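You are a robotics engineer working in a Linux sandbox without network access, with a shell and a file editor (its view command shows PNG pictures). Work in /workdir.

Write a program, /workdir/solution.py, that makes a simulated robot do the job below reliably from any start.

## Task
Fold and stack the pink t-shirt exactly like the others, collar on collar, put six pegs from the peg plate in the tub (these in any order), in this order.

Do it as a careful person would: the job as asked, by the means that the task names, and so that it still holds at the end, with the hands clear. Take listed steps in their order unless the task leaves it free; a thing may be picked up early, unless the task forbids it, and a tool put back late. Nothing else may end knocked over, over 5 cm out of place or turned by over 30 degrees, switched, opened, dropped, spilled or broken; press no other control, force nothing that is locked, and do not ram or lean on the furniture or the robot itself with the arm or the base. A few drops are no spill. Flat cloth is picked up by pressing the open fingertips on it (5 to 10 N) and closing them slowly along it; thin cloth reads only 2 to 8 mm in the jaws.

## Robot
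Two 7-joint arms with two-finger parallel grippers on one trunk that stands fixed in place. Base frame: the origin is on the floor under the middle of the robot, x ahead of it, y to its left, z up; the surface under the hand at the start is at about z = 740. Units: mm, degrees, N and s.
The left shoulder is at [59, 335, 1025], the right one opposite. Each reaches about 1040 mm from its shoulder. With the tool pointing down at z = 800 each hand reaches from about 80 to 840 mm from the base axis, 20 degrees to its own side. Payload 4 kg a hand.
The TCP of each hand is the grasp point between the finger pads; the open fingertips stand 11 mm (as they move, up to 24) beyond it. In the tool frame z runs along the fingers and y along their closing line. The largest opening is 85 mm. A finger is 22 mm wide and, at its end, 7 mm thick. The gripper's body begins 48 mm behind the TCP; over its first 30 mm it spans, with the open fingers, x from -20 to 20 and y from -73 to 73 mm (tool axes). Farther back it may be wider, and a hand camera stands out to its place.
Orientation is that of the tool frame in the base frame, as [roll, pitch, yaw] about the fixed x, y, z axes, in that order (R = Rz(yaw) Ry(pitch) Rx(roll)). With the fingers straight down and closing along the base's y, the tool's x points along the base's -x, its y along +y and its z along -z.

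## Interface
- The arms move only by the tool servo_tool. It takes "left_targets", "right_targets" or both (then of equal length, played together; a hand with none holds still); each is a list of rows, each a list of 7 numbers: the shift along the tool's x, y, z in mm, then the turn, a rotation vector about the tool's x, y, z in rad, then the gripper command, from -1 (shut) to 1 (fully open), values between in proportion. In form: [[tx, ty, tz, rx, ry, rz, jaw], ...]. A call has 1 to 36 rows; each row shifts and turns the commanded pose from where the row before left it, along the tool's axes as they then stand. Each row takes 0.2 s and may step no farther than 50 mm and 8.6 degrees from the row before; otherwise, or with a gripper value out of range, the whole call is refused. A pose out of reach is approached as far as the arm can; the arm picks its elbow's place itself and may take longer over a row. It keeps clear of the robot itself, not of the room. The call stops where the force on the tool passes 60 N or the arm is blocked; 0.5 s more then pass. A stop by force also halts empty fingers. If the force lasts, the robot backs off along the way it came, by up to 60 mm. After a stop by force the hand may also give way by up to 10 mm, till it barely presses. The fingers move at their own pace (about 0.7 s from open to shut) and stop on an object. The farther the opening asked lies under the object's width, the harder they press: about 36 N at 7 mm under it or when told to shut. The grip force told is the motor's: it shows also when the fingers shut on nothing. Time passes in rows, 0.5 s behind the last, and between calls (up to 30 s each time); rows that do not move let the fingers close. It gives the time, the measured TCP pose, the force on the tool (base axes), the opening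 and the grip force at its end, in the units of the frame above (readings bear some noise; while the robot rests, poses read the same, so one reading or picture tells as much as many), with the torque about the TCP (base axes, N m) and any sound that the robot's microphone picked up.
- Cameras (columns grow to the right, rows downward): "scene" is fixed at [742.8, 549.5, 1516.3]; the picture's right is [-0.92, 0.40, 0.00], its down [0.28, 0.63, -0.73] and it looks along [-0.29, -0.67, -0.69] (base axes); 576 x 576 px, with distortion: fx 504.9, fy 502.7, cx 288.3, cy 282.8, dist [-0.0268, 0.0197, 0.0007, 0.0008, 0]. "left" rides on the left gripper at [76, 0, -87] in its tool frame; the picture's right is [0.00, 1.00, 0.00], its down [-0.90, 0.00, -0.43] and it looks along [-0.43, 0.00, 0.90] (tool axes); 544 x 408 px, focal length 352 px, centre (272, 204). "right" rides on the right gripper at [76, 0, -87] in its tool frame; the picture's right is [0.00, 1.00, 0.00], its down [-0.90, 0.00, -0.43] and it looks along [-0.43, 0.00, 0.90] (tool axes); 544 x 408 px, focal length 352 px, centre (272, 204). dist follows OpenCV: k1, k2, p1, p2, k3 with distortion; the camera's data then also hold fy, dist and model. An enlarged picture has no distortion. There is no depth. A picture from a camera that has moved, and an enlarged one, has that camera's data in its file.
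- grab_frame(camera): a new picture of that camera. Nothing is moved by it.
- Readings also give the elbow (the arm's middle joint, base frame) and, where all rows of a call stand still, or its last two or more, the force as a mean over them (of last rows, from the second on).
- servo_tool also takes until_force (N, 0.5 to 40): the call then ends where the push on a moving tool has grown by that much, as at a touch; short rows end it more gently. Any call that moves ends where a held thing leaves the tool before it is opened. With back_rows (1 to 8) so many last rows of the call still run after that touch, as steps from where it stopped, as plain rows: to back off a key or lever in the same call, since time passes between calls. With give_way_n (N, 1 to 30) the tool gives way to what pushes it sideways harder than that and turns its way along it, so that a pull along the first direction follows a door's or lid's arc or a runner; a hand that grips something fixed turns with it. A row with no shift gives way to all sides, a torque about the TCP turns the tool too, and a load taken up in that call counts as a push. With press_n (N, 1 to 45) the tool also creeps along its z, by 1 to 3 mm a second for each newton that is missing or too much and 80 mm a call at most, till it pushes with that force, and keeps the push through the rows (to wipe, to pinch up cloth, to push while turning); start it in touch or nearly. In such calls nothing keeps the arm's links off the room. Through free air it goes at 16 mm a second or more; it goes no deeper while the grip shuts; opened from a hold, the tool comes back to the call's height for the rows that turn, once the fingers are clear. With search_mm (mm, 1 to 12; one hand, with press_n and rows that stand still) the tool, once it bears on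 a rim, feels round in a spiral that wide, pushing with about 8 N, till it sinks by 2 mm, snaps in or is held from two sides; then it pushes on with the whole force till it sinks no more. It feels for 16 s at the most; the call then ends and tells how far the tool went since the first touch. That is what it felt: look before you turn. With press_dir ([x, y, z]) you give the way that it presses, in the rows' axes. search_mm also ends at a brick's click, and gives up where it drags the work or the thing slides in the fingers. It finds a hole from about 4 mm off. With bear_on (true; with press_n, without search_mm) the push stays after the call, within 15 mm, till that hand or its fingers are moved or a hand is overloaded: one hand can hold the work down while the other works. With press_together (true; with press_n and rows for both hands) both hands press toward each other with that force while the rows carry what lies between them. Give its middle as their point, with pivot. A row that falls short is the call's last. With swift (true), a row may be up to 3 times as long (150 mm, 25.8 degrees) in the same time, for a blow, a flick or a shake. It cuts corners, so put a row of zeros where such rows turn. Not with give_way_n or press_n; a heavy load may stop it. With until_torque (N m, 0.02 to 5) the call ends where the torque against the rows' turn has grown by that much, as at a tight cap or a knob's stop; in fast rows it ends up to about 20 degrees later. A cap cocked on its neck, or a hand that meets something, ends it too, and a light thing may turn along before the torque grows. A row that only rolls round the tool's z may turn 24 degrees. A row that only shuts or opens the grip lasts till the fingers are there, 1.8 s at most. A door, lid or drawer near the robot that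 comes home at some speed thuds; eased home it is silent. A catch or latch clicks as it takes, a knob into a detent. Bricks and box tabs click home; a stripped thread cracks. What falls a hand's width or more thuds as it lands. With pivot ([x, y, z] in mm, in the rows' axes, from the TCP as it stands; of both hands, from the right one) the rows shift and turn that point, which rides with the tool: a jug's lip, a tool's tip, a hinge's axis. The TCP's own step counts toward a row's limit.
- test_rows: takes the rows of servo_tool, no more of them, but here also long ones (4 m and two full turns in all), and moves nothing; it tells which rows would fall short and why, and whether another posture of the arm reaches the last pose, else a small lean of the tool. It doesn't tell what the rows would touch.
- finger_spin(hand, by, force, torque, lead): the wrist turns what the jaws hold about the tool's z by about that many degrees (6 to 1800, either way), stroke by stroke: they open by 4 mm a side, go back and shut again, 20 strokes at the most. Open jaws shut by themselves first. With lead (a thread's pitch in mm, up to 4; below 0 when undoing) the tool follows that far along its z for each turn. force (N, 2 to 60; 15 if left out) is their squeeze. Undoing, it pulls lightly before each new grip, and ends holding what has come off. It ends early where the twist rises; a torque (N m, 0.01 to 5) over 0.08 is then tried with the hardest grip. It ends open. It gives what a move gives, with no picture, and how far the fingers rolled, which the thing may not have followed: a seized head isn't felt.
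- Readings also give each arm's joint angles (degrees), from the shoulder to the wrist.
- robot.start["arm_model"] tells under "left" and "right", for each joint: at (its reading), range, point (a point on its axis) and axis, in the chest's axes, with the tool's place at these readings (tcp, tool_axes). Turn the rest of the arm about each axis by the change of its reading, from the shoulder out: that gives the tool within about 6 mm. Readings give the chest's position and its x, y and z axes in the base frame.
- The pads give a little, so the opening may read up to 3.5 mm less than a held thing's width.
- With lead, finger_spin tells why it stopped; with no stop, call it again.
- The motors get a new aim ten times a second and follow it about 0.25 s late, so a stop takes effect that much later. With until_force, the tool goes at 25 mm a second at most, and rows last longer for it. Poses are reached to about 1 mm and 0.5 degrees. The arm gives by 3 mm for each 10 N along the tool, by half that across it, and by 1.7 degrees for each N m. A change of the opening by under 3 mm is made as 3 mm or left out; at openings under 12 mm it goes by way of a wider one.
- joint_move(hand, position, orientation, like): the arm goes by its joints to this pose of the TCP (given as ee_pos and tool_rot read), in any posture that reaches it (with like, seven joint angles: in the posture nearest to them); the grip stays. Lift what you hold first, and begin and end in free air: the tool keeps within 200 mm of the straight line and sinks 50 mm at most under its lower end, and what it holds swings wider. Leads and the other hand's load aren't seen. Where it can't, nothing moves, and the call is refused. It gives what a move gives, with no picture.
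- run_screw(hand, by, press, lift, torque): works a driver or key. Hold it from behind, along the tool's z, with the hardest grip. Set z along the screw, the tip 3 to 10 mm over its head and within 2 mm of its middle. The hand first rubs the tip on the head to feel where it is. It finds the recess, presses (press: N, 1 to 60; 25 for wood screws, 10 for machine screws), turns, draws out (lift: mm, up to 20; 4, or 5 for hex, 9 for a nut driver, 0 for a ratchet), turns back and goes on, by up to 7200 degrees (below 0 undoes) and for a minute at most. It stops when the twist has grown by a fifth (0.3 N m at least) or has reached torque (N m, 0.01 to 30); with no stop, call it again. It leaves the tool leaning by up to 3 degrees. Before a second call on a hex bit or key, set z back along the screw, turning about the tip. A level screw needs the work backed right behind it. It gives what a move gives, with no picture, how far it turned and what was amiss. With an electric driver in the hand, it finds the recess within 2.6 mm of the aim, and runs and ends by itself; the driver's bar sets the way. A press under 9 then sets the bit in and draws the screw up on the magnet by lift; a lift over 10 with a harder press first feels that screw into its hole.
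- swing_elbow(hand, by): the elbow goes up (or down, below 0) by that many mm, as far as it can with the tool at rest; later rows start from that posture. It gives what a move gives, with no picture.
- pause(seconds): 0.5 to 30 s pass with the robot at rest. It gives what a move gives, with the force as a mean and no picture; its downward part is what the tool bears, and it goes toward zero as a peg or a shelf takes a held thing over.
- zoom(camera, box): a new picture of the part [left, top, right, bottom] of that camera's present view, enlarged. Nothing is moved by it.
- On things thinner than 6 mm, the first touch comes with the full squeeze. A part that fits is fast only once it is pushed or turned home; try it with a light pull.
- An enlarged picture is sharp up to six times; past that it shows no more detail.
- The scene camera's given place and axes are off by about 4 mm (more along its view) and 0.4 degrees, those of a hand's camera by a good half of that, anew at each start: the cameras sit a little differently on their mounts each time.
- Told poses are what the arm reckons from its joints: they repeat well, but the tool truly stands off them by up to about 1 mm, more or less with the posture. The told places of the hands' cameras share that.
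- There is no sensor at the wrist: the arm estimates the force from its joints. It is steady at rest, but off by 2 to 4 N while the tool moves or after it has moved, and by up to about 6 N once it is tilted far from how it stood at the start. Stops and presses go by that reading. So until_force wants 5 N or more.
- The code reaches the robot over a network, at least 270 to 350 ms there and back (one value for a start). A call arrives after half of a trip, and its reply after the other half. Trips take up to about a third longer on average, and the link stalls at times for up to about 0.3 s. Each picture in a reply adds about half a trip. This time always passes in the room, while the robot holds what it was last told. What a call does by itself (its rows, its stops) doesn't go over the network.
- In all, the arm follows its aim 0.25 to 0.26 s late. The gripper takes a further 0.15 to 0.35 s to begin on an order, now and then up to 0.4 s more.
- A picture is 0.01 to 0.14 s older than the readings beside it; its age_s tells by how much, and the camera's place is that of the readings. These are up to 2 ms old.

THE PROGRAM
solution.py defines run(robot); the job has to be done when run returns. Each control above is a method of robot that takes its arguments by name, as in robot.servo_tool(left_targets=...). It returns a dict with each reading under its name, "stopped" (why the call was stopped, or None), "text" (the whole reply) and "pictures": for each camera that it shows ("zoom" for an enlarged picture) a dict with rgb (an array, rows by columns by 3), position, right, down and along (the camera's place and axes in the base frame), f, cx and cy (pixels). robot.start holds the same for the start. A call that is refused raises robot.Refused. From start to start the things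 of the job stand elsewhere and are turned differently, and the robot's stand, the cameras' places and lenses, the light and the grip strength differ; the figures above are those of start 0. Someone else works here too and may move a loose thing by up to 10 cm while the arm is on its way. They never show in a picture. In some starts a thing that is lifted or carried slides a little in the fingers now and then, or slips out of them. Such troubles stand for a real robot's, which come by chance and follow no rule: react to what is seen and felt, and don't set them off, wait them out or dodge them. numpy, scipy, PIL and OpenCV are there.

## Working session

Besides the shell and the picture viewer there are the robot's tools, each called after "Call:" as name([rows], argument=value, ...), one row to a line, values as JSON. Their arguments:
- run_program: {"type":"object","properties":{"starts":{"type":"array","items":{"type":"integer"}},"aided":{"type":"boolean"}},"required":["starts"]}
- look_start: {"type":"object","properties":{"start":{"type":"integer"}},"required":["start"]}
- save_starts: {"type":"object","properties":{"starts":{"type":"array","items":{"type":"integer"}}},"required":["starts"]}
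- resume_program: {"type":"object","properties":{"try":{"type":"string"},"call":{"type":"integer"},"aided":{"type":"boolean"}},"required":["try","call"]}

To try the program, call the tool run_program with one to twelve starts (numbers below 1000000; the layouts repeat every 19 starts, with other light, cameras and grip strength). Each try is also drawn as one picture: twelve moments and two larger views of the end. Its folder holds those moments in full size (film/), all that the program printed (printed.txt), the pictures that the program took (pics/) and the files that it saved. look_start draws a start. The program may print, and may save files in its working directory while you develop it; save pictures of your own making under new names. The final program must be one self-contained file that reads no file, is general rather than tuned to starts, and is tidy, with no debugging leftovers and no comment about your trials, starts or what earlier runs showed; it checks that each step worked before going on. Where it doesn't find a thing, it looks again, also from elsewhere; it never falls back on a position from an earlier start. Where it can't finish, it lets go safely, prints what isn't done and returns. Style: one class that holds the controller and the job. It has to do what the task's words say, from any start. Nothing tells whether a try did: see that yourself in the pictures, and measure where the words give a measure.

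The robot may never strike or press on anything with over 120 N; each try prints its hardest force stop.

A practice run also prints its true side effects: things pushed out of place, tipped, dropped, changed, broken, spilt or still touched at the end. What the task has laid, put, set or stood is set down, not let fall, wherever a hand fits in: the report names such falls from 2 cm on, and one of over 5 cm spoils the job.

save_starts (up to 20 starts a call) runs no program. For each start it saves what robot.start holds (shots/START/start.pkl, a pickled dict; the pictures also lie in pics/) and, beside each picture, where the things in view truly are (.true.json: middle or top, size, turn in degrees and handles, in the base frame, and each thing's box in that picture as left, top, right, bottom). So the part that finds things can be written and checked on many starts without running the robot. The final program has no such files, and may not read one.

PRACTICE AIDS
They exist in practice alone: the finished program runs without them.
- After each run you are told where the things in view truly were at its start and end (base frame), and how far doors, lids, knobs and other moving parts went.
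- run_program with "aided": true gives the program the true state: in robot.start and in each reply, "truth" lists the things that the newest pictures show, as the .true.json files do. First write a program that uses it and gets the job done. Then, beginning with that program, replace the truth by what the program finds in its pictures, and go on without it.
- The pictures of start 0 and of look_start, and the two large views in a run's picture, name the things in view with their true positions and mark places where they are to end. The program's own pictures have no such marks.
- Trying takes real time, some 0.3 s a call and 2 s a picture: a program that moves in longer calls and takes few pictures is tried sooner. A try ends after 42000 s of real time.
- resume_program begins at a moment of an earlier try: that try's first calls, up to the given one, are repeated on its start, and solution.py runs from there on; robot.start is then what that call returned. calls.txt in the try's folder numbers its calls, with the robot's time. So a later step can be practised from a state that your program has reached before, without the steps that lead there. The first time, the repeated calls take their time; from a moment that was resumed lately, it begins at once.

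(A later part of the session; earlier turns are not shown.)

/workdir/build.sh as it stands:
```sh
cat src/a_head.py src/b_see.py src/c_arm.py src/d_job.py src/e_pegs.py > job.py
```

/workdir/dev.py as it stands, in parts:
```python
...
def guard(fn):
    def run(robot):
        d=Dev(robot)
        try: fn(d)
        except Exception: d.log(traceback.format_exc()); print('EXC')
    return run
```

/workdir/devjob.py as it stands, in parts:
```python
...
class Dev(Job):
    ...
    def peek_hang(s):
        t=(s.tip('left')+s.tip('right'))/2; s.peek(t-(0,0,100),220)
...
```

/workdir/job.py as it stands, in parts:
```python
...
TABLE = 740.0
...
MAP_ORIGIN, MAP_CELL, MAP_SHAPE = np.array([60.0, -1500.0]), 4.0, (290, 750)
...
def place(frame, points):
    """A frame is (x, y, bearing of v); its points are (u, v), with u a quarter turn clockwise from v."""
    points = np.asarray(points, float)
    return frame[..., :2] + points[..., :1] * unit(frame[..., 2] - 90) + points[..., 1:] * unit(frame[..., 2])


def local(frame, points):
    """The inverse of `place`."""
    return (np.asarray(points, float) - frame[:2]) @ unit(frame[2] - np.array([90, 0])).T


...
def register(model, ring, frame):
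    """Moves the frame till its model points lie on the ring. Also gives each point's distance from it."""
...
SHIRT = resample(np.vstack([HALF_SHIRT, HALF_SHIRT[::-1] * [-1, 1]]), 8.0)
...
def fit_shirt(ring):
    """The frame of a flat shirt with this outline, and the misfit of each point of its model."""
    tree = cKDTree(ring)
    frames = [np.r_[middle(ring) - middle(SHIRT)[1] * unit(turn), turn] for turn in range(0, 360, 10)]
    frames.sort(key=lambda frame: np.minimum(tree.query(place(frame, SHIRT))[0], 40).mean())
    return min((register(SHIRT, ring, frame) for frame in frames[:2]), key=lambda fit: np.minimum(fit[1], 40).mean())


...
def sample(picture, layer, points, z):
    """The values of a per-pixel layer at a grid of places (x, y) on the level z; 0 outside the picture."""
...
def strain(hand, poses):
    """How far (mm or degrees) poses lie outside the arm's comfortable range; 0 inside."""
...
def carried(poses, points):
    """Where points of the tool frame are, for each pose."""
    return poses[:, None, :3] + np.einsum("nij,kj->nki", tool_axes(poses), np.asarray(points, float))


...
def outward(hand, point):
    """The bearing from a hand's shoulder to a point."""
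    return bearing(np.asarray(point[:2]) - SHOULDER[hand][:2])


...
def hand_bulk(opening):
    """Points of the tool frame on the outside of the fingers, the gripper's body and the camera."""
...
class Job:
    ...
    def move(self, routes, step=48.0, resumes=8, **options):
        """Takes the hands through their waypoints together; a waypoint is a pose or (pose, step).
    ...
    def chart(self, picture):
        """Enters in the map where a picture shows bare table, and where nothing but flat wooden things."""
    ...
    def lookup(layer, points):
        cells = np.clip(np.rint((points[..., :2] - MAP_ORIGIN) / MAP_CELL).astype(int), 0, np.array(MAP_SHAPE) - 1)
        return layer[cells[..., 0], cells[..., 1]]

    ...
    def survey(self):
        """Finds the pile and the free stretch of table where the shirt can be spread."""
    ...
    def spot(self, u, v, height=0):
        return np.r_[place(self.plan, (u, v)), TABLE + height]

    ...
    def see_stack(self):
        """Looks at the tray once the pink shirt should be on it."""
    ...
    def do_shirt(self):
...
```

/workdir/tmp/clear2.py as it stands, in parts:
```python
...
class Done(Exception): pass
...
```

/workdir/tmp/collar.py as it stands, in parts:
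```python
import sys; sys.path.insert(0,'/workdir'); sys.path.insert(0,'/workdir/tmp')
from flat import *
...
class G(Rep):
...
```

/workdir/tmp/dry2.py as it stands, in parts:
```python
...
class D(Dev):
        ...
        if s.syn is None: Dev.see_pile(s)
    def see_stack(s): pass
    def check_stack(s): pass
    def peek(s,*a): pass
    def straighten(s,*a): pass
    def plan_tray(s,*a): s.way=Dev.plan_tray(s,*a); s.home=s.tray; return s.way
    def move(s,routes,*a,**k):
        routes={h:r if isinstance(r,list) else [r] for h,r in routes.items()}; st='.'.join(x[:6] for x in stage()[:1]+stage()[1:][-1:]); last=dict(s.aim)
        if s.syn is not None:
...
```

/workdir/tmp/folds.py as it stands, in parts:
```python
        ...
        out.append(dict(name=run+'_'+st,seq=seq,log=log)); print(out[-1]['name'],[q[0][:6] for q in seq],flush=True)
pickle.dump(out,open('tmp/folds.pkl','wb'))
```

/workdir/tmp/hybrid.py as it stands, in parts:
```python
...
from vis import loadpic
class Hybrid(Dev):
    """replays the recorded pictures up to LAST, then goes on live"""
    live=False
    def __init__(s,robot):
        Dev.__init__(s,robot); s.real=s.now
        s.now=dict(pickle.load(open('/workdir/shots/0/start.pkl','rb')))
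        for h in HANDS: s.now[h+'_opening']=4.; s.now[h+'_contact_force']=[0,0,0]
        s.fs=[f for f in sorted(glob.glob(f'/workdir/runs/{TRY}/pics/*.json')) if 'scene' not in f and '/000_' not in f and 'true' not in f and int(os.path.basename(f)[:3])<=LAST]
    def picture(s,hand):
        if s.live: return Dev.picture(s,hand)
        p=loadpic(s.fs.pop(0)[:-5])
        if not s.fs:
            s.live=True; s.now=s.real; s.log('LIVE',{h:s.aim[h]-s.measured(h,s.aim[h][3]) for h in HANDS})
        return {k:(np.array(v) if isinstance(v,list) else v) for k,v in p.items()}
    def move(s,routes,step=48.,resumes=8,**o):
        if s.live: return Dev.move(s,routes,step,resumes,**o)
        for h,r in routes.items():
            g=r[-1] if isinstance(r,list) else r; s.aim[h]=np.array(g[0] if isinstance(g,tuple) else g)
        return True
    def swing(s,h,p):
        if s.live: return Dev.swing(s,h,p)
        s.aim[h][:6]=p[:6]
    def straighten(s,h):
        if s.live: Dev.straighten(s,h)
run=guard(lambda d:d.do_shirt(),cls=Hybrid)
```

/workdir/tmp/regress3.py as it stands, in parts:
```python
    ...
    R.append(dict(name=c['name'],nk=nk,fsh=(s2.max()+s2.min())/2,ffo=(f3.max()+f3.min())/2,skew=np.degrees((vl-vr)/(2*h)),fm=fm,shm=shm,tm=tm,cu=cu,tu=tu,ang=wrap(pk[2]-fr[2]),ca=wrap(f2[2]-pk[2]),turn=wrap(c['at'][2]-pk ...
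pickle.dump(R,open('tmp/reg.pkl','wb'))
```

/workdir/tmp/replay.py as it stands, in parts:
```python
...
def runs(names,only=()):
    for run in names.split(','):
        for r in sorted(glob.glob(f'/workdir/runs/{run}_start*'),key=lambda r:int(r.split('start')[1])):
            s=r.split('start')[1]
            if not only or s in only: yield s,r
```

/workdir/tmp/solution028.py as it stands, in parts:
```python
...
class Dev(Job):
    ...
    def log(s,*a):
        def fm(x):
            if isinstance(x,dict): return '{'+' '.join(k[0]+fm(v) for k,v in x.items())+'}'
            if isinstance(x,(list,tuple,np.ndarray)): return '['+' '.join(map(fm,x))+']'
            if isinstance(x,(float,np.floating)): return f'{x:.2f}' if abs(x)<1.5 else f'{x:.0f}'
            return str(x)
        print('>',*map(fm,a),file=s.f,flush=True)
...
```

```bash
cd /workdir && cat > tmp/folds2.py <<'EOF'
import sys; sys.path.insert(0,'/workdir'); sys.path.insert(0,'/workdir/tmp')
from collar import *
F=pickle.load(open('tmp/folds.pkl','rb')); R={r['name']:r for r in pickle.load(open('tmp/reg.pkl','rb'))}
def edge(fr,ring,side,v):
    o=local(fr,ring); l=np.abs(o[:,1]-v)<8
    return (side*o[l,0]).max() if l.any() else 0
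def horns(fr,ring):
    """collar middle from the ring: width of the outline 8 mm below its top"""
    o=local(fr,ring); o=o[(np.abs(o[:,0])<85)&(o[:,1]<60)]
    m=SHIRT[(np.abs(SHIRT[:,0])<72)&(SHIRT[:,1]<40)]; f2,mis=register(m,ring,fr.copy()); return local(fr,place(f2,(0,10)))[0]
V=(80,150,220,290,350,410)
for f in F:
    q=f['seq']; _,p,fr,ring=q[-2]; r=R.get(f['name'],{})
    fit,mis=fit_shirt(q[0][3]); sl=[mis[(SHIRT[:,0]*s>165)].mean() for s in(1,-1)]
    sv=[l for l in f['log'] if l[0]=='sleeve']; hf=[l for l in f['log'] if l[0]=='half']
    print(f['name'].ljust(11),'mis %4.1f sl %2.0f %2.0f'%(mis.mean(),*sl),'L',' '.join('%3.0f'%edge(fr,ring,1,v) for v in V),' R',' '.join('%3.0f'%edge(fr,ring,-1,v) for v in V),' col %3.0f %3.0f %3.0f'%(horns(q[0][2],q[0][3]),horns(fr,ring),horns(q[-1][2],q[-1][3])),
      '| half',' / '.join(' '.join('%.0f'%x for x in h[1:]) for h in hf[-2:]),'| skew %.1f cu %.0f nk %.0f'%(r.get('skew',99),r.get('cu',99),r.get('nk',99)))
EOF
python3 tmp/folds2.py
```

```text
025_266     mis  5.4 sl  9  8 L  90  89  86  82  80  70  R 101  98  97  97  96  94  col  10   6   8 | half 47 420 78 0 / -57 415 82 0 | skew -0.9 cu 11 nk 13
025_268     mis  5.7 sl  7  6 L  88  88  86  85  85  77  R  83  81  77  76  72  65  col   5   4   8 | half 55 413 84 0 / -49 415 82 0 | skew 0.2 cu 2 nk -0
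025_272     mis 15.8 sl 25 34 L 107  94  85  82  80  78  R  80  81  83  82  83  80  col  18  18  19 | half 65 407 90 0 / -41 415 82 0 | skew 99.0 cu 99 nk 99
025_276     mis  3.9 sl  8  4 L  86  89  88  87  83  78  R  83  80  82  81  75  70  col   5   5   5 | half 57 417 80 0 / -52 420 78 0 | skew 1.7 cu 6 nk -6
025_277     mis  6.6 sl 29  3 L  83  82  80  76  70  65  R  91  89  88  87  91  94  col   1  -1   3 | half 50 417 80 0 / -58 413 84 0 | skew 0.4 cu 3 nk 4
025_281     mis  3.5 sl  4  3 L  91  94  92  97  91  84  R  89  88  89  87  91  88  col   4   1   2 | half 60 420 78 0 / -56 420 78 0 | skew 3.0 cu 3 nk -20
025_289     mis  4.1 sl  5  5 L  92  91  91  89  85  76  R  85  79  75  72  67  59  col   2   3   6 | half 56 416 81 0 / -47 401 96 0 | skew 5.0 cu 1 nk -17
025_291     mis 15.3 sl 36  4 L  85  84  83  80  81  71  R  95  95  95  96  99  93  col  -4  -5  -7 | half 54 389 108 0 / -64 393 104 0 | skew 7.2 cu -1 nk -31
025_293     mis  7.7 sl 33  5 L  89  86  78  77  75  72  R  94  94  95  93  97  91  col   5   3   6 | half 52 409 88 0 / -58 416 81 0 | skew 4.5 cu 5 nk -37
025_296     mis  5.7 sl  5 20 L  83  83  82  80  79  75  R  97  92  92  89  86  87  col  -2  -1  -9 | half 48 424 78 14 / -60 424 78 0 | skew 0.8 cu 1 nk -2
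025_297     mis  7.9 sl 22  3 L  91  92  93  91  92  99  R  88  85  84  85  87  86  col   6   5   5 | half 67 416 81 0 / -63 415 82 0 | skew 5.8 cu 6 nk -21
025_302     mis  7.8 sl  3  5 L  88  91  93  93  94  82  R  88  87  86  85  82  79  col  11  12   7 | half 54 401 96 0 / -52 420 78 0 | skew 0.2 cu 1 nk 23
028_307     mis  4.3 sl  3 10 L  89  91  89  86  86  82  R  80  84  85  84  84  80  col  17  17  16 | half 57 421 78 0 / -49 421 78 0 | skew 1.6 cu 7 nk 3
028_309     mis  4.0 sl  3  2 L  85  90  89  88  89  83  R  80  84  84  84  83  80  col   5   2  -4 | half 57 416 81 0 / -53 412 85 0 | skew 0.1 cu 7 nk 2
028_310     mis  4.2 sl 10  5 L  92  89  86  80  74  73  R  86  87  89  90  87  81  col   6   5   5 | half 55 420 78 0 / -51 413 84 0 | skew -0.8 cu 2 nk 6
028_311     mis  3.4 sl  2  5 L  84  84  80  83  83  73  R  96  91  90  89  84  79  col   5   5   5 | half 49 417 80 0 / -60 418 79 0 | skew 1.6 cu 11 nk 6
028_313     mis  7.4 sl 26  6 L  81  82  83  79  75  69  R  96  90  87  85  80  74  col   6   3   3 | half 44 415 82 0 / -58 413 84 0 | skew 3.2 cu 7 nk 8
028_315     mis  5.1 sl  5 10 L  87  85  85  78  70  64  R  92  87  88  89  89  88  col  -1  -6  -5 | half 51 419 78 0 / -56 414 83 0 | skew 1.0 cu -2 nk -12
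028_316     mis  6.5 sl  5 19 L  92  88  85  83  84  83  R  93  91  89  87  84  80  col   4   6   8 | half 51 414 83 0 / -53 414 83 0 | skew -1.7 cu 5 nk -4
028_321     mis  3.9 sl  6  6 L  86  91  91  88  84  73  R  84  87  91  89  93  89  col  -4  -2  -0 | half 56 419 78 0 / -52 416 81 0 | skew 0.7 cu -10 nk -3
028_322     mis  4.5 sl  4  2 L  79  75  71  69  68  70  R  94  92  90  89  85  86  col   2   5   5 | half 41 418 79 0 / -56 418 79 0 | skew 1.5 cu 11 nk -11
028_329     mis  4.7 sl  7  5 L  86  90  92  91  88  75  R  86  86  88  91  91  87  col  -3  -5  -6 | half 54 420 78 0 / -52 412 85 0 | skew 1.7 cu 1 nk -1
028_334     mis  5.6 sl 11  9 L  95  99 100  98  91  83  R  78  75  73  71  66  62  col   1   3   4 | half 63 418 79 0 / -43 417 80 0 | skew -0.9 cu -6 nk 2
038_1717    mis  4.9 sl  5  3 L  81  85  85  84  84  78  R  90  85  79  77  71  64  col   2   3  -2 | half 53 416 81 0 / -51 421 78 0 | skew 4.3 cu 7 nk -18
038_4768    mis  7.7 sl 19  8 L  80  75  71  65  59  52  R  91  90  93  90  88  84  col  11  11  11 | half 51 417 80 0 / -55 415 82 0 | skew -0.6 cu 14 nk 1
038_14774   mis  3.8 sl  5 10 L  86  87  88  85  84  79  R  90  91  92  95  95  91  col   5   4  -3 | half 61 416 81 0 / -56 414 83 0 | skew 1.9 cu 4 nk 1
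038_19016   mis  3.8 sl  3  4 L  94  91  88  83  80  75  R  83  82  84  87  87  86  col   6   6   9 | half 61 419 78 0 / -43 415 82 0 | skew -0.8 cu -2 nk -6
038_58904   mis  5.1 sl  6  9 L  89  89  93  90  87  78  R  84  79  75  71  63  54  col  -0   2   6 | half 60 419 78 0 / -45 373 118 0 | skew 4.6 cu 3 nk -7
038_97851   mis  4.5 sl  6  7 L  86  84  83  79  76  70  R  94  90  89  89  88  85  col   2   3   3 | half 49 415 82 0 / -48 414 83 0 | skew 1.4 cu 6 nk -5
038_228022  mis  7.1 sl 27  8 L  92  87  83  76  68  64  R  95  94  92  90  91  87  col   2   2   4 | half 53 421 78 0 / -49 416 81 0 | skew 0.9 cu 1 nk 1
038_380225  mis  7.6 sl 31  7 L  90  87  83  79  76  72  R  91  91  91  89  89  83  col  16  16  13 | half 55 418 79 0 / -49 415 82 0 | skew 0.2 cu 15 nk 1
038_503513  mis  3.9 sl  9  6 L  80  79  78  77  75  72  R  96  95  94  95  95  94  col   9   9  13 | half 50 418 79 0 / -56 413 84 0 | skew -1.8 cu 14 nk 9
038_633337  mis  6.8 sl 29  6 L  75  80  84  80  76  73  R 101  97  96  96  97  92  col  10   4   0 | half 49 415 82 0 / -65 414 83 0 | skew 0.7 cu 15 nk 4
041_406     mis  3.7 sl  5  6 L  86  88  88  85  85  78  R  78  82  81  81  84  84  col   1   2  -1 | half 62 420 78 0 / -47 421 78 0 | skew 0.2 cu -17 nk -22
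041_407     mis  3.8 sl  4  5 L  86  83  80  77  76  71  R  89  87  84  85  82  82  col   5   5   6 | half 55 422 78 0 / -51 412 85 0 | skew -0.6 cu -9 nk -22
041_408     mis  3.3 sl  7  7 L  81  77  75  73  69  67  R  94  92  90  91  91  87  col  -1   1   3 | half 49 419 78 0 / -53 415 82 0 | skew 0.2 cu 5 nk -0
041_411     mis  4.1 sl  8  5 L  91  90  89  82  83  80  R  90  87  86  87  84  80  col   3   6   3 | half 56 418 79 0 / -45 422 78 0 | skew 0.6 cu 3 nk -2
041_412     mis  4.3 sl  6  7 L  86  88  90  88  86  76  R  85  79  78  74  70  65  col   4   4   5 | half 56 419 78 0 / -46 416 81 0 | skew 0.7 cu 8 nk 3
041_414     mis  4.5 sl  4  3 L  86  87  88  87  85  80  R  82  79  75  72  65  57  col   5   5   2 | half 60 420 78 0 / -46 416 81 0 | skew 0.4 cu 3 nk -4
047_401     mis  5.6 sl  5  9 L  95  89  86  82  96 108  R  95  92  91  89  89  88  col  -3  -2  -1 | half 73 416 81 0 / -66 411 86 0 | skew 2.0 cu -3 nk -14
047_406     mis  6.2 sl 10  2 L  76  75  71  67  63  59  R  93  88  82  77  72  62  col   9   0  -0 | half 50 427 78 0 / -58 424 78 0 | skew 5.5 cu 7 nk -0
047_429     mis  4.2 sl  6  8 L  91  94  93  94  90  80  R  86  84  89  91  89  83  col  -2  -9 -15 | half 64 415 82 0 / -48 412 85 0 | skew 0.8 cu -7 nk -27
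047_1000    mis  4.3 sl  2  7 L  86  80  76  72  70  64  R  99  93  95  94  92  92  col   2   2   7 | half 49 421 78 0 / -53 415 82 0 | skew 0.2 cu 8 nk 2
047_1009    mis  5.1 sl 15  5 L  83  81  79  76  73  72  R  90  85  81  75  68  59  col   4   4   5 | half 51 420 78 0 / -49 421 78 0 | skew 0.1 cu 10 nk 17
047_1015    mis 11.1 sl 44  5 L  78  81  80  78  76  73  R  93  91  87  84  80  73  col  -7  -8  -8 | half 51 407 90 0 / -55 414 83 0 | skew 3.9 cu -4 nk -27
047_1018    mis  8.4 sl 34  5 L  81  75  68  60  51  46  R 100  94  92  93  92  88  col   2   2   3 | half 48 420 78 0 / -60 416 81 0 | skew 99.0 cu 99 nk 99
047_1026    mis  8.1 sl  6  7 L 101 101  98  94  95  96  R  83  82  80  83  85  81  col   1  -4   3 | half 72 410 87 0 / -45 406 91 0 | skew 0.3 cu -17 nk -25
047_1041    mis  6.5 sl  6 21 L  88  89  87  83  82  75  R  86  85  85  87  88  86  col   2   3   3 | half 59 415 82 0 / -48 413 84 0 | skew 2.0 cu 1 nk 3
047_1051    mis 12.0 sl 57  3 L  91  84  77  69  94  79  R  85  90  94  93  92  88  col -10  -7  -6 | half 66 409 88 0 / -54 405 92 0 | skew 1.3 cu -40 nk -36
047_1054    mis  3.9 sl  7  3 L  96  94  91  93  89  84  R  82  80  77  81  82  77  col   1   0   4 | half 62 421 78 0 / -39 416 81 0 | skew 3.3 cu -5 nk -27
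047_1071    mis  6.4 sl 22  6 L  74  80  80  79  79  74  R  98  98  99  98  98  92  col   3   3   5 | half 48 421 78 0 / -62 413 84 0 | skew 1.2 cu 11 nk -2
```

```bash
cd /workdir && cat > tmp/why1051.py <<'EOF'
import sys; sys.path.insert(0,'/workdir'); sys.path.insert(0,'/workdir/tmp')
from collar import *
class H(G):
    on=False
    def fold(s): s.on=True; s.flatpic=s.lastpic; G.fold(s)
    def touch_poses(s,hand,spot,inward,turn,opening,level,slack,centred):
        P,c=G.touch_poses(s,hand,spot,inward,turn,opening,level,slack,centred)
        if s.on:
            p=P[:1]; bulk=carried(p,hand_bulk(opening))
            print(sys._getframe(3).f_code.co_name,hand,'spot',spot.round(),'in',round(inward),'pose',p[0].round(),'cost',c[0].round(),'strain',strain(hand,p).round(),'tiproom',s.lookup(s.tip_room,spot).round(),'handroom',s.lookup(s.hand_room,spot).round(),'front',s.front,'out',round(outward(hand,spot)))
            s.spots=getattr(s,'spots',[])+[(spot,p[0])]
        return P,c
j=H('/workdir/runs/047_start'+sys.argv[1]); j.old=False
try: j.do_shirt()
except (Stop,Mishap): pass
print(j.plan,j.folder,[np.round(l[1],0).tolist() for l in j.L if l[0]=='fit'])
im=np.dstack([sample(j.flatpic,j.flatpic['rgb'][...,k],j.cells,TABLE) for k in(2,1,0)]).astype(np.uint8)
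m=np.dstack([(j.tip_room>0)*120,(j.hand_room>0)*120,j.table*120]).astype(np.uint8)
T=[]
for a in (im,m):
    a=cv2.resize(a,None,fx=3,fy=3,interpolation=cv2.INTER_NEAREST)
    for s,p in j.spots[:4]:
        for q,col in((s,(0,255,0)),(p[:2],(0,0,255))):
            c=((q-MAP_ORIGIN)/MAP_CELL*3).astype(int); cv2.circle(a,(int(c[1]),int(c[0])),3,col,1)
    T.append(a[::-1,::-1][60:800,900:1800])
cv2.imwrite('tmp/v.png',np.hstack(T))
EOF
python3 tmp/why1051.py 1051
```

```text
fold_hem_corner right spot [ 388. -347.] in -38 pose [ 422. -373.  764.   32.  -20.  -13.   40.] cost 74.0 strain [0.] tiproom 16.0 handroom 16.0 front 346.4800000000005 out -2
fold_sleeve right spot [ 633. -267.] in -80 pose [ 633. -267.  762.   10.    0.    0.   40.] cost 0.0 strain [0.] tiproom 114.0 handroom 115.0 front 346.4800000000005 out 7
fold_hem_corner right spot [ 402. -359.] in -42 pose [ 427. -377.  764.   38.  -25.  -20.   40.] cost 59.0 strain [0.] tiproom 29.0 handroom 29.0 front 346.4800000000005 out -4
fold_hem_corner right spot [ 409. -577.] in 56 pose [ 408. -577.  763.   -4.   -8.    1.   40.] cost 38.0 strain [0.] tiproom 36.0 handroom 36.0 front 346.4800000000005 out -35
fold_sleeve right spot [ 689. -592.] in 103 pose [ 689. -592.  762.   13.    0.    0.   40.] cost 4.0 strain [0.] tiproom 125.0 handroom 176.0 front 346.4800000000005 out -22
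pinch_end left spot [ 383. -376.] in 368 pose [ 383. -379.  764.  -82.    2.  -16.   40.] cost 106.0 strain [0.] tiproom 23.0 handroom 23.0 front 346.4800000000005 out -66
pinch_end right spot [ 392. -498.] in 368 pose [ 404. -498.  763.  -92.   -0.   -8.   40.] cost 127.0 strain [0.] tiproom 24.0 handroom 24.0 front 346.4800000000005 out -26
pinch_end left spot [ 578. -345.] in 374 pose [ 575. -333.  763.  -76.    7.  -29.   46.] cost 17.0 strain [0.] tiproom 57.0 handroom 198.0 front 346.4800000000005 out -53
pinch_end right spot [ 615. -478.] in 374 pose [ 615. -478.  762.  -76.    0.   -0.   46.] cost 6.0 strain [0.] tiproom 45.0 handroom 244.0 front 346.4800000000005 out -14
[ 836. -380.  196.] right [[-519.0, -150.0, -182.0], [-34.0, -0.0, 0.0], [-588.0, -167.0, -169.0], [-27.0, 16.0, 1.0]]
```

View /workdir/tmp/v.png

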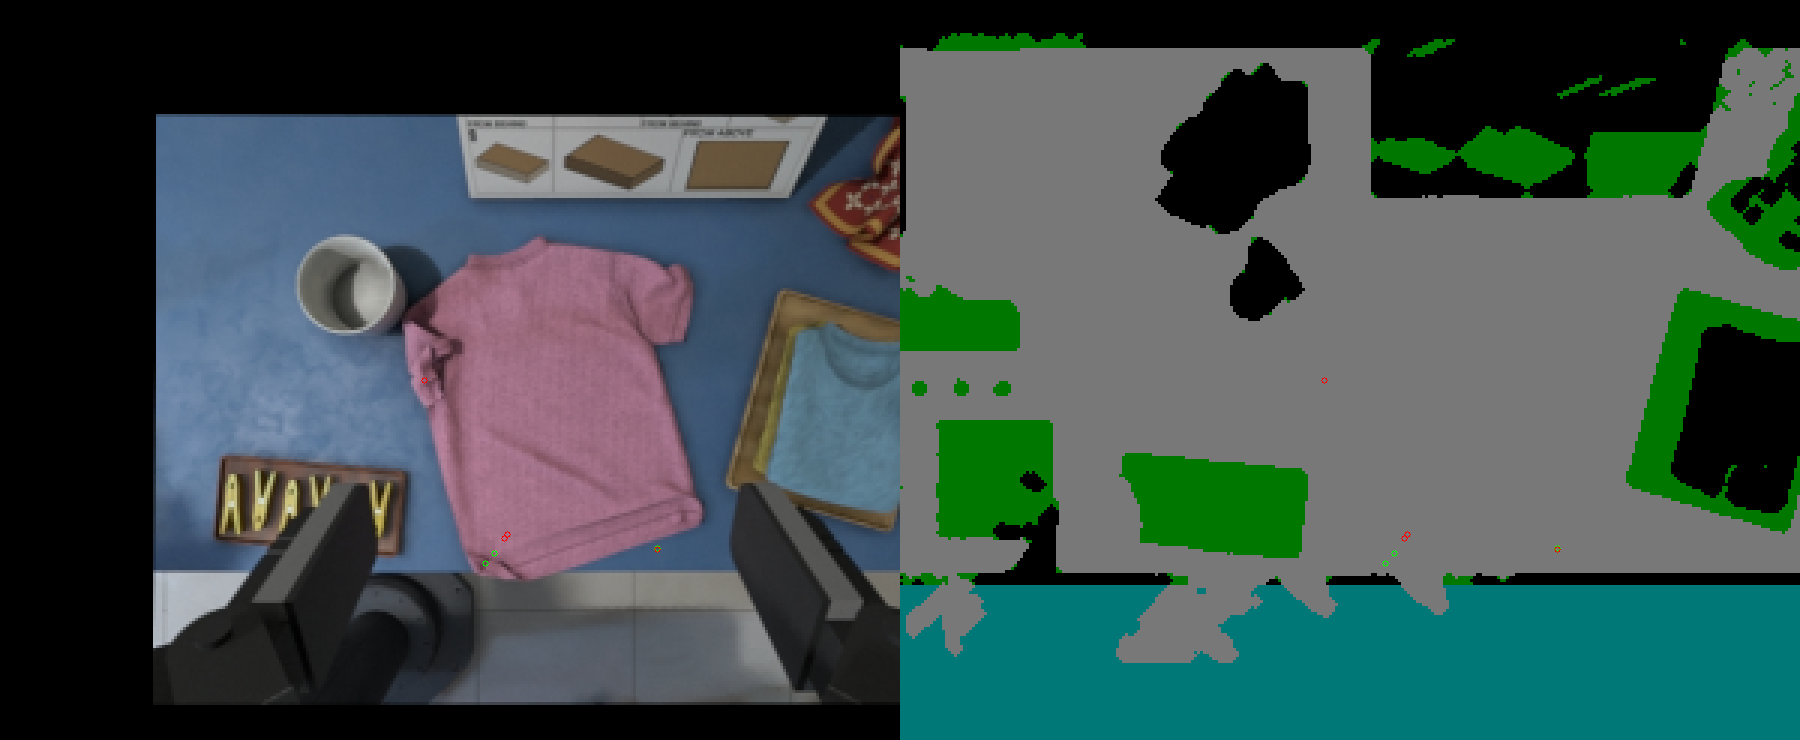

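```bash
cd /workdir && cat > tmp/front.py <<'EOF'
import sys; sys.path.insert(0,'/workdir'); sys.path.insert(0,'/workdir/tmp')
from collar import *
DX=[0,-50,-50,0,-100,0,100,-50,0,-50,-100,0,-50,-50,0,50,-50,50,0]
Pp=lambda d:{k:(np.array(v) if isinstance(v,list) else v) for k,v in d['pic'].items()}
out=[]
for run in ('025','028','038','039','041','047'):
    for st,r in runs(run):
        j=G(r); j.old=False
        if os.path.exists(r+'/log.txt'): P=[Pp(pickle.load(open(f,'rb'))) for f in sorted(glob.glob(r+'/p*survey.pkl'))]
        else:
            j.survey(); P=j.views; j=G(r)
        if not P: continue
        out.append((run+'_'+st,P))
        s=''
        for k,p in enumerate(P):
            j.chart(p)
            if k in(2,len(P)-1):
                n=j.table.sum(1); s+=' front %4.0f alt %4.0f'%(j.front-275-DX[int(st)%19],j.cells[np.argmax(n>.4*n.max()),0,0]-275-DX[int(st)%19])+' wall %5.0f'%j.wall
        print(run,st,'L',int(st)%19,s,flush=True)
pickle.dump(out,open('tmp/surveys.pkl','wb'))
EOF
timeout 570 python3 tmp/front.py
```

```text
025 266 L 0  front   17 alt    9 wall  -844 front   13 alt    1 wall -1032
025 268 L 2  front   31 alt   35 wall  -992 front   15 alt    7 wall  -992
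025 272 L 6  front    9 alt    1 wall  -844 front    9 alt    1 wall -1172
025 276 L 10  front   25 alt   41 wall  -572 front   13 alt    5 wall  -572
025 277 L 11  front    9 alt    1 wall  -812 front    9 alt    1 wall -1272
025 281 L 15  front    7 alt   -5 wall  -924 front    7 alt   -5 wall  -924
025 289 L 4  front   17 alt   33 wall  -772 front    9 alt   -3 wall  -772
025 291 L 6  front   17 alt    9 wall  -840 front   17 alt    5 wall -1172
025 293 L 8  front   13 alt    5 wall  -872 front   13 alt    5 wall  -872
025 296 L 11  front    9 alt    1 wall  -812 front    9 alt    1 wall -1280
025 297 L 12  front   31 alt   35 wall  -992 front   19 alt    7 wall  -992
025 302 L 17  front   11 alt    3 wall -1016 front    7 alt    3 wall -1024
028 305 L 1  front   31 alt   31 wall -1016 front   15 alt    7 wall -1024
028 307 L 3  front   13 alt    5 wall  -976 front    9 alt    5 wall  -976
028 309 L 5  front    9 alt    1 wall  -664 front    9 alt    1 wall  -664
028 310 L 6  front   13 alt    5 wall  -844 front   13 alt    1 wall -1172
028 311 L 7  front   31 alt   31 wall  -732 front   15 alt    7 wall  -732
028 313 L 9  front   35 alt   35 wall  -928 front   11 alt   -1 wall  -928
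028 315 L 11  front    9 alt    1 wall  -808 front    5 alt    1 wall -1272
028 316 L 12  front   27 alt   35 wall  -992 front   15 alt    3 wall  -992
028 321 L 17  front    7 alt   -1 wall  -836 front    7 alt   -1 wall -1024
028 322 L 18  front    9 alt    1 wall  -976 front    9 alt    1 wall  -976
028 329 L 6  front   13 alt    5 wall  -848 front   13 alt    5 wall -1172
028 334 L 11  front    9 alt   -3 wall  -804 front    5 alt   -3 wall -1268
038 1717 L 7  front   27 alt   35 wall  -724 front   11 alt    3 wall  -724
038 4768 L 18  front   13 alt    5 wall  -972 front    9 alt    5 wall  -972
038 14774 L 11  front    9 alt    1 wall  -812 front    9 alt    1 wall -1276
038 19016 L 16  front   31 alt   35 wall  -916 front   15 alt    3 wall  -916
038 58904 L 4  front   25 alt   85 wall  -764 front   13 alt    1 wall  -764
038 97851 L 1  front   31 alt   35 wall -1024 front   15 alt    7 wall -1024
038 228022 L 3  front   13 alt    5 wall  -972 front   13 alt    5 wall  -972
038 380225 L 16  front   27 alt   31 wall  -928 front   15 alt    3 wall  -928
038 503513 L 13  front   27 alt   35 wall -1000 front   15 alt    3 wall -1024
038 633337 L 10  front   25 alt   25 wall  -572 front   13 alt    1 wall  -572
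038 779071 L 14  front    9 alt    5 wall  -928 front    9 alt    1 wall  -928
038 893006 L 6  front    5 alt   -3 wall  -836 front    5 alt   -3 wall -1176
039 400 L 1  front   27 alt   35 wall -1012 front   11 alt    3 wall -1016
039 401 L 2  front   31 alt   35 wall -1000 front   19 alt    7 wall -1000
039 402 L 3  front    9 alt    1 wall  -968 front    9 alt    1 wall  -968
039 403 L 4  front   25 alt   41 wall  -772 front    9 alt    1 wall  -772
039 404 L 5  front    9 alt    1 wall  -668 front    9 alt    1 wall  -668
039 405 L 6  front   13 alt    1 wall  -844 front    9 alt    1 wall -1172
039 409 L 10  front   25 alt   41 wall  -572 front    9 alt   -3 wall  -572
039 410 L 11  front   13 alt    5 wall  -808 front   13 alt    5 wall -1272
039 415 L 16  front   35 alt   35 wall  -924 front   19 alt    7 wall  -924
039 424 L 6  front   17 alt    5 wall  -840 front   13 alt    5 wall -1172
039 429 L 11  front    9 alt    1 wall  -808 front    9 alt    1 wall -1268
039 893006 L 6  front    5 alt   -3 wall  -836 front    5 alt   -3 wall -1176
041 401 L 2  front   35 alt   35 wall  -996 front   19 alt    7 wall  -996
041 402 L 3  front    9 alt    1 wall  -968 front    9 alt    1 wall  -968
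041 406 L 7  front   31 alt   31 wall  -724 front   15 alt    3 wall  -724
041 407 L 8  front    9 alt    1 wall  -864 front    9 alt    1 wall  -864
041 408 L 9  front   39 alt   35 wall  -924 front   23 alt   11 wall  -924
041 409 L 10  front   25 alt   45 wall  -572 front    9 alt   -3 wall  -572
041 411 L 12  front   27 alt   31 wall -1000 front   11 alt   -1 wall -1000
041 412 L 13  front   27 alt   31 wall -1000 front   11 alt    3 wall -1024
041 413 L 14  front   13 alt    5 wall  -924 front    9 alt    1 wall  -924
041 414 L 15  front   15 alt    7 wall  -916 front   15 alt    3 wall  -916
041 429 L 11  front    9 alt    1 wall  -812 front    9 alt    1 wall -1268
041 448 L 11  front   13 alt    5 wall  -804 front   13 alt    1 wall -1272
047 401 L 2  front   31 alt   31 wall  -992 front   19 alt    7 wall  -992
047 406 L 7  front   31 alt   35 wall  -724 front   15 alt    3 wall  -724
047 429 L 11  front    9 alt    1 wall  -808 front    9 alt    1 wall -1268
047 1000 L 12  front   23 alt   35 wall  -996 front   11 alt   -1 wall  -996
047 1009 L 2  front   23 alt   31 wall  -988 front   11 alt   -1 wall  -988
047 1015 L 8  front    9 alt    5 wall  -872 front    9 alt    5 wall  -872
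047 1018 L 11  front   13 alt    5 wall  -812 front   13 alt    5 wall -1272
047 1026 L 0  front   13 alt    5 wall  -840 front   13 alt    5 wall -1016
047 1041 L 15  front   11 alt    3 wall  -924 front   11 alt    3 wall  -924
047 1051 L 6  front  -43 alt    1 wall  -848 front  -29 alt    1 wall -1176
047 1054 L 9  front   35 alt   35 wall  -920 front   11 alt   -1 wall  -920
047 1071 L 7  front   27 alt   35 wall  -724 front   15 alt    3 wall  -724
```

```bash
cd /workdir && for s in 429 1018; do echo $s; ls runs/047_start$s/pics | grep json | tr '\n' ' '; echo; done; sed -n 172,202p runs/047_start429/calls.txt | awk '{printf "%s %.1f %s | ", $1, $2-p, $4; p=$2}'; echo; sed -n 182,202p runs/047_start1018/calls.txt | awk '{printf "%s %.1f %s | ", $1, $2-p, $4; p=$2}'; echo; cat runs/047_start1018/printed.txt; ls runs/047_start1018/film; grep -n -A24 '^> transfer' runs/028_start315/log.txt | cut -c1-220
```

```text
429
000_left.json 000_right.json 000_scene.json 005_left.json 006_right.json 009_right.json 015_right.json 018_right.json 022_right.json 026_right.json 030_right.json 042_right.json 057_right.json 072_right.json 073_right.json 083_right.json 093_right.json 105_right.json 115_right.json 125_right.json 128_right.json 140_right.json 152_right.json 164_right.json 167_right.json 180_right.json 193_right.json 205_right.json 216_right.json 220_right.json 224_right.json 226_right.json 232_right.json 237_right.json 244_right.json 249_right.json 256_right.json 261_right.json 267_right.json 274_right.json 276_right.json 282_right.json 287_right.json 294_right.json 300_right.json 
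1018
000_left.json 000_right.json 000_scene.json 005_left.json 006_right.json 009_right.json 015_right.json 018_right.json 022_right.json 026_right.json 030_right.json 041_right.json 057_right.json 071_right.json 072_right.json 085_right.json 100_right.json 101_right.json 114_right.json 126_right.json 127_right.json 137_right.json 146_right.json 156_right.json 167_right.json 176_right.json 179_right.json 190_right.json 202_right.json 214_right.json 225_right.json 228_right.json 244_right.json 247_right.json 258_right.json 261_right.json 272_right.json 275_right.json 287_right.json 290_right.json 303_right.json 306_right.json 320_right.json 323_right.json 336_right.json 339_right.json 
172 454.8 servo_tool | 173 2.1 servo_tool | 174 1.9 servo_tool | 175 3.8 servo_tool | 176 0.4 grab_frame | 177 2.5 servo_tool | 178 3.8 servo_tool | 179 3.1 joint_move | 180 0.3 grab_frame | 181 1.4 servo_tool | 182 2.2 servo_tool | 183 0.4 grab_frame | 184 2.6 servo_tool | 185 0.3 grab_frame | 186 1.6 servo_tool | 187 1.9 servo_tool | 188 2.2 servo_tool | 189 1.8 servo_tool | 190 2.0 servo_tool | 191 0.4 grab_frame | 192 1.9 servo_tool | 193 2.1 servo_tool | 194 2.8 servo_tool | 195 2.4 servo_tool | 196 0.4 grab_frame | 197 1.5 servo_tool | 198 2.0 servo_tool | 199 1.8 servo_tool | 200 1.8 servo_tool | 201 2.9 servo_tool | 202 0.4 grab_frame | 
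182 504.2 servo_tool | 183 0.4 grab_frame | 184 1.4 servo_tool | 185 2.9 servo_tool | 186 0.4 grab_frame | 187 6.0 servo_tool | 188 4.2 servo_tool | 189 9.2 servo_tool | 190 2.7 servo_tool | 191 3.6 servo_tool | 192 1.9 servo_tool | 193 1.2 servo_tool | 194 2.7 servo_tool | 195 4.6 servo_tool | 196 2.3 servo_tool | 197 1.3 servo_tool | 198 4.3 servo_tool | 199 5.4 joint_move | 200 0.4 grab_frame | 201 1.7 servo_tool | 202 1.7 servo_tool | 
Not done: folding and stacking the pink shirt, putting the pegs in the tub (the tray would not move)
00_0s.png
01_27s.png
02_68s.png
03_96s.png
04_137s.png
05_175s.png
06_250s.png
07_312s.png
08_436s.png
09_545s.png
10_715s.png
11_766s.png
168:> transfer [[62 94] [-69 92]] turn 4
169-136 3533 t367.8 se stack.transfer       |l 175 -588 1055 F -2 0 -1 o7.6 J 70 -36 27 -18 |r 221 -729 1054 F 0 0 1 o7.2 J -61 10 -3 2 
170-137 3654 t371.6 se stack.transfer       |l 414 -499 820 F -2 -1 0 o7.9 J 40 -74 20 34 |r 467 -637 820 F -4 2 4 o7.2 J -18 13 14 -48 
171-> laid {l[-69 -16 -61] r[-69 -33 -12]}
172-138 3715 t373.6 se stack.transfer.leave_sta.let_go |l 432 -484 891 F -1 1 0 o23.9 J 38 -72 19 29 |r 489 -636 893 F 0 0 1 o23.9 J -17 14 14 -44 
173-139 3717 t374.7 se stack.see_stack.alone |l 431 -485 921 F 1 -1 2 o23.9 J 38 -72 18 27 |r 489 -636 921 F 0 1 0 o23.9 J -17 14 14 -43 
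174-140 3726 t379.9 se stack.see_stack.alone |l 432 260 1153 F -1 0 0 o85.1 J -32 -40 -1 -9 |r 312 -606 1118 F 0 -1 0 o84.8 J -58 5 -19 67 
175-141 3732 t383.4 jo stack.see_stack.alone.straighte.swing |l 431 260 1153 F 1 1 1 o85.1 J -3 -15 3 -13 
176-142 PIC p21_stack 
177-> tray moved [0.45 -0.47 -0.08]
178-> tray [349 -612 -160] [420 -816 -160] grip right [-78 90 0 -12]
179-143 3738 t385.3 se stack.move_tray.slide_tra.alone |l 431 260 1153 F 1 1 1 o85.1 J -3 -15 3 -13 |r 312 -606 1118 F 0 -1 0 o84.8 J -58 5 -19 67 
180-144 3747 t388.3 se stack.move_tray.slide_tra.alone |l 432 260 1153 F 0 0 0 o85.1 J -3 -15 3 -13 |r 243 -732 930 F -1 0 1 o26.5 J -62 17 -22 18 
181-145 3767 t390.1 se stack.move_tray.slide_tra |r 244 -730 790 F 0 -2 1 o26.5 J -66 11 -31 29 
182-146 3810 t391.8 se stack.move_tray.slide_tra |r 244 -731 770 F -1 -1 2 o26.5 J -67 10 -32 31 
183-147 3832 t393.4 se stack.move_tray.slide_tra |r 246 -731 769 F -3 0 3 o4.9 J -66 10 -32 31 
184-148 3855 t396.6 se stack.move_tray.slide_tra |r 317 -933 769 F -1 4 6 o4.9 J -67 15 -28 15 
185-149 3880 t398.6 se stack.move_tray.slide_tra |r 312 -936 880 F 0 -1 0 o20.0 J -68 16 -26 12 
186-150 3882 t399.6 se stack.move_tray.see_stack.alone |l 432 260 1153 F 0 2 2 o85.1 J -3 -15 3 -13 |r 313 -936 919 F 0 -2 0 o20.0 J -68 16 -25 10 
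187-151 3886 t402.7 se stack.move_tray.see_stack.alone |l 432 260 1153 F 0 1 2 o85.1 J -3 -15 3 -13 |r 358 -810 1114 F 1 -2 0 o84.8 J -72 -2 -23 72 
188-152 PIC p22_stack 
189-> tray moved [1.29 1.20 -0.12]
190-> tray [421 -815 -160] [420 -816 23] grip right [-78 90 -12 4]
191-153 3890 t404.5 se stack.move_tray.slide_tra.alone |l 432 260 1153 F 0 1 2 o85.1 J -3 -15 3 -13 |r 358 -810 1113 F 1 -2 0 o84.8 J -72 -2 -23 72 
192-154 3897 t407.9 se stack.move_tray.slide_tra.alone |l 432 260 1153 F -1 1 0 o85.1 J -3 -15 3 -13 |r 319 -928 929 F 1 0 2 o25.6 J -53 23 -13 3 
```

```bash
cd /workdir && grep grab_frame runs/047_start1018/calls.txt | awk '{printf "%s@%s ", $1,$2}'; echo; wc -l runs/047_start1018/calls.txt; head -12 runs/047_start1018/calls.txt; python3 - <<'EOF'
import glob,json
for f in sorted(glob.glob('runs/047_start1018/pics/*.json'))[20:36]:
    d=json.load(open(f)); print(f[-14:],{k:v for k,v in d.items() if k in('position','time_s','age_s')})
EOF
grep grab_frame runs/047_start429/calls.txt | awk '{printf "%s@%s ", $1,$2}'
```

```text
3@14.2 4@14.8 7@18.7 11@27.7 14@32.2 17@37.5 20@41.3 23@46.8 31@72.8 41@109.6 51@144.4 52@145.1 62@174.6 73@211.9 74@212.5 85@243.5 95@276.8 96@277.5 104@299.8 112@320.1 121@346.2 130@371.4 138@399.2 141@404.4 151@426.2 162@452.8 173@484.6 183@504.6 186@509.3 200@559.1 203@562.8 213@583.5 216@587.1 226@610.6 229@614.2 240@642.2 243@645.9 255@680.7 258@684.4 271@719.9 274@724.1 286@758.7 289@762.6 
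290 runs/047_start1018/calls.txt
1 6.6 s joint_move
2 13.8 s joint_move
3 14.2 s grab_frame
4 14.8 s grab_frame
5 16.3 s servo_tool
6 18.3 s servo_tool
7 18.7 s grab_frame
8 20.1 s servo_tool
9 22.9 s servo_tool
10 27.3 s joint_move
11 27.7 s grab_frame
12 29.1 s servo_tool
127_right.json {'position': [504.6, -555.0, 1417.3], 'age_s': 0.037}
137_right.json {'position': [504.1, -553.6, 1418.1], 'age_s': 0.05}
146_right.json {'position': [503.9, -553.5, 1416.8], 'age_s': 0.048}
156_right.json {'position': [504.8, -554.0, 1417.3], 'age_s': 0.025}
167_right.json {'position': [504.0, -553.2, 1417.4], 'age_s': 0.033}
176_right.json {'position': [432.6, -906.9, 1223.8], 'age_s': 0.047}
179_right.json {'position': [504.3, -554.3, 1417.8], 'age_s': 0.029}
190_right.json {'position': [393.4, -847.0, 1224.9], 'age_s': 0.024}
202_right.json {'position': [391.2, -839.5, 1221.7], 'age_s': 0.053}
214_right.json {'position': [407.0, -830.2, 1223.7], 'age_s': 0.034}
225_right.json {'position': [352.6, -591.5, 1225.9], 'age_s': 0.036}
228_right.json {'position': [503.9, -553.7, 1417.6], 'age_s': 0.044}
244_right.json {'position': [355.3, -590.7, 1225.1], 'age_s': 0.035}
247_right.json {'position': [353.8, -590.7, 1405.3], 'age_s': 0.043}
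258_right.json {'position': [405.5, -831.6, 1223.6], 'age_s': 0.033}
261_right.json {'position': [349.9, -788.5, 1396.6], 'age_s': 0.041}
3@13.9 4@14.6 7@18.6 11@27.7 14@32.3 17@37.6 20@41.5 23@47.6 31@74.2 41@109.8 52@144.4 53@145.1 61@166.8 69@187.4 78@212.9 87@239.2 95@265.5 98@270.0 108@290.9 119@317.8 129@338.7 132@342.6 143@382.9 155@411.0 166@442.2 176@463.0 180@472.7 183@476.7 185@479.6 191@489.5 196@499.1 202@509.5 207@520.4 213@530.8 218@542.0 224@552.2 230@563.3 232@566.5 238@576.8 243@586.7 249@596.2 255@607.4 
```

```bash
cd /workdir && sed -n 133,143p runs/047_start429/calls.txt | awk '{printf "%s %.1f %s | ", $1, $2-p, $4; p=$2}'; echo; sh build.sh; cp job.py tmp/job_v5.py; python3 - <<'EOF'
s=open('/workdir/tmp/hybrid.py').read()
s=s.replace("class Hybrid(Dev):","TRY,LAST='047_start1018',228\nclass Done(BaseException): pass\nclass Hybrid(Dev):")
s=s.replace("        if s.live: return Dev.move(s,routes,step,resumes,**o)\n","""        if s.live:
            r=Dev.move(s,routes,step,resumes,**o)
            if sys._getframe(1).f_code.co_name=='transfer': s.peek_hang()
            return r
""")
s=s.replace("run=guard(lambda d:d.do_shirt(),cls=Hybrid)","""    def see_stack(s):
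        Dev.see_stack(s)
        if s.live: raise Done
def go(d):
    try: d.do_shirt()
    except Done: pass
run=guard(go,cls=Hybrid)""")
open('/workdir/solution.py','w').write(s)
EOF
cat solution.py | head -20
```

```text
133 347.9 servo_tool | 134 3.3 servo_tool | 135 8.8 servo_tool | 136 2.5 servo_tool | 137 4.1 servo_tool | 138 4.4 servo_tool | 139 2.1 servo_tool | 140 1.2 servo_tool | 141 4.8 servo_tool | 142 3.5 joint_move | 143 0.3 grab_frame | 
import sys; sys.path.insert(0,'/workdir')
from devjob import *
import glob
from vis import loadpic
TRY,LAST='047_start1018',228
class Done(BaseException): pass
class Hybrid(Dev):
    """replays the recorded pictures up to LAST, then goes on live"""
    live=False
    def __init__(s,robot):
        Dev.__init__(s,robot); s.real=s.now
        s.now=dict(pickle.load(open('/workdir/shots/0/start.pkl','rb')))
        for h in HANDS: s.now[h+'_opening']=4.; s.now[h+'_contact_force']=[0,0,0]
        s.fs=[f for f in sorted(glob.glob(f'/workdir/runs/{TRY}/pics/*.json')) if 'scene' not in f and '/000_' not in f and 'true' not in f and int(os.path.basename(f)[:3])<=LAST]
    def picture(s,hand):
        if s.live: return Dev.picture(s,hand)
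        p=loadpic(s.fs.pop(0)[:-5])
        if not s.fs:
            s.live=True; s.now=s.real; s.log('LIVE',{h:s.aim[h]-s.measured(h,s.aim[h][3]) for h in HANDS})
        return {k:(np.array(v) if isinstance(v,list) else v) for k,v in p.items()}
```

Call:
resume_program(try="047_start1018", call=186)

```text
start 1018: the program ran to its end; ended at 593 s after 33 calls; force stops 0; side effects: clothes tray was pushed out of place; picture: runs/048_start1018/film.png
truly, at the start (base frame, mm): pink t-shirt middle [843.0, -286.0, 772.0], its own corners (two of the hem, then the upper outer ends) [[919.0, -264.0, 741.0], [851.0, -288.0, 741.0], [772.0, -202.0, 741.0], [915.0, -349.0, 741.0]], the middle of its top edge [757.0, -284.0, 745.0], 20% lying open; peg middle [405.0, -319.0, 752.0], turned 13.0 degrees; tub top [636.0, -279.0, 744.0], turned -5.0 degrees; peg middle [391.0, -244.0, 752.0], turned 10.0 degrees; peg middle [362.0, -133.0, 752.0], turned -170.0 degrees; peg middle [376.0, -208.0, 752.0], turned -166.0 degrees; peg middle [390.0, -283.0, 752.0], turned -173.0 degrees; peg middle [377.0, -169.0, 752.0], turned 8.0 degrees; top frame middle [400.0, 70.0, 745.0], turned -90.0 degrees; grooved post middle [600.0, 65.0, 829.0], turned -90.0 degrees; corner knob middle [520.0, 60.0, 752.0], turned -90.0 degrees; grooved post middle [600.0, 115.0, 829.0], turned -90.0 degrees; corner knob middle [520.0, 115.0, 752.0], turned -90.0 degrees; corner knob middle [520.0, 170.0, 752.0], turned -90.0 degrees; peg plate middle [384.0, -226.0, 745.0], turned 10.0 degrees; tub middle [636.0, -279.0, 778.0], turned -5.0 degrees
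truly, at the end (base frame, mm): pink t-shirt middle [412.0, -838.0, 793.0], its own corners (two of the hem, then the upper outer ends) [[405.0, -901.0, 793.0], [448.0, -794.0, 802.0], [263.0, -836.0, 702.0], [368.0, -843.0, 786.0]], the middle of its top edge [350.0, -967.0, 746.0], 34% lying open; peg middle [405.0, -319.0, 752.0], turned 13.0 degrees; tub top [636.0, -279.0, 744.0], turned -5.0 degrees; peg middle [391.0, -244.0, 752.0], turned 10.0 degrees; peg middle [362.0, -133.0, 752.0], turned -170.0 degrees; peg middle [376.0, -208.0, 752.0], turned -166.0 degrees; peg middle [390.0, -283.0, 752.0], turned -173.0 degrees; peg middle [377.0, -169.0, 752.0], turned 8.0 degrees; folded blue t-shirt middle [428.0, -820.0, 775.0], turned 116.0 degrees; folded yellow t-shirt middle [421.0, -826.0, 754.0], turned 114.0 degrees; clothes tray middle [422.0, -831.0, 746.0], turned 114.0 degrees; grooved post middle [600.0, 115.0, 829.0], turned -90.0 degrees; grooved post middle [600.0, 65.0, 829.0], turned -90.0 degrees; corner knob middle [520.0, 170.0, 752.0], turned -90.0 degrees; corner knob middle [520.0, 115.0, 752.0], turned -90.0 degrees
```

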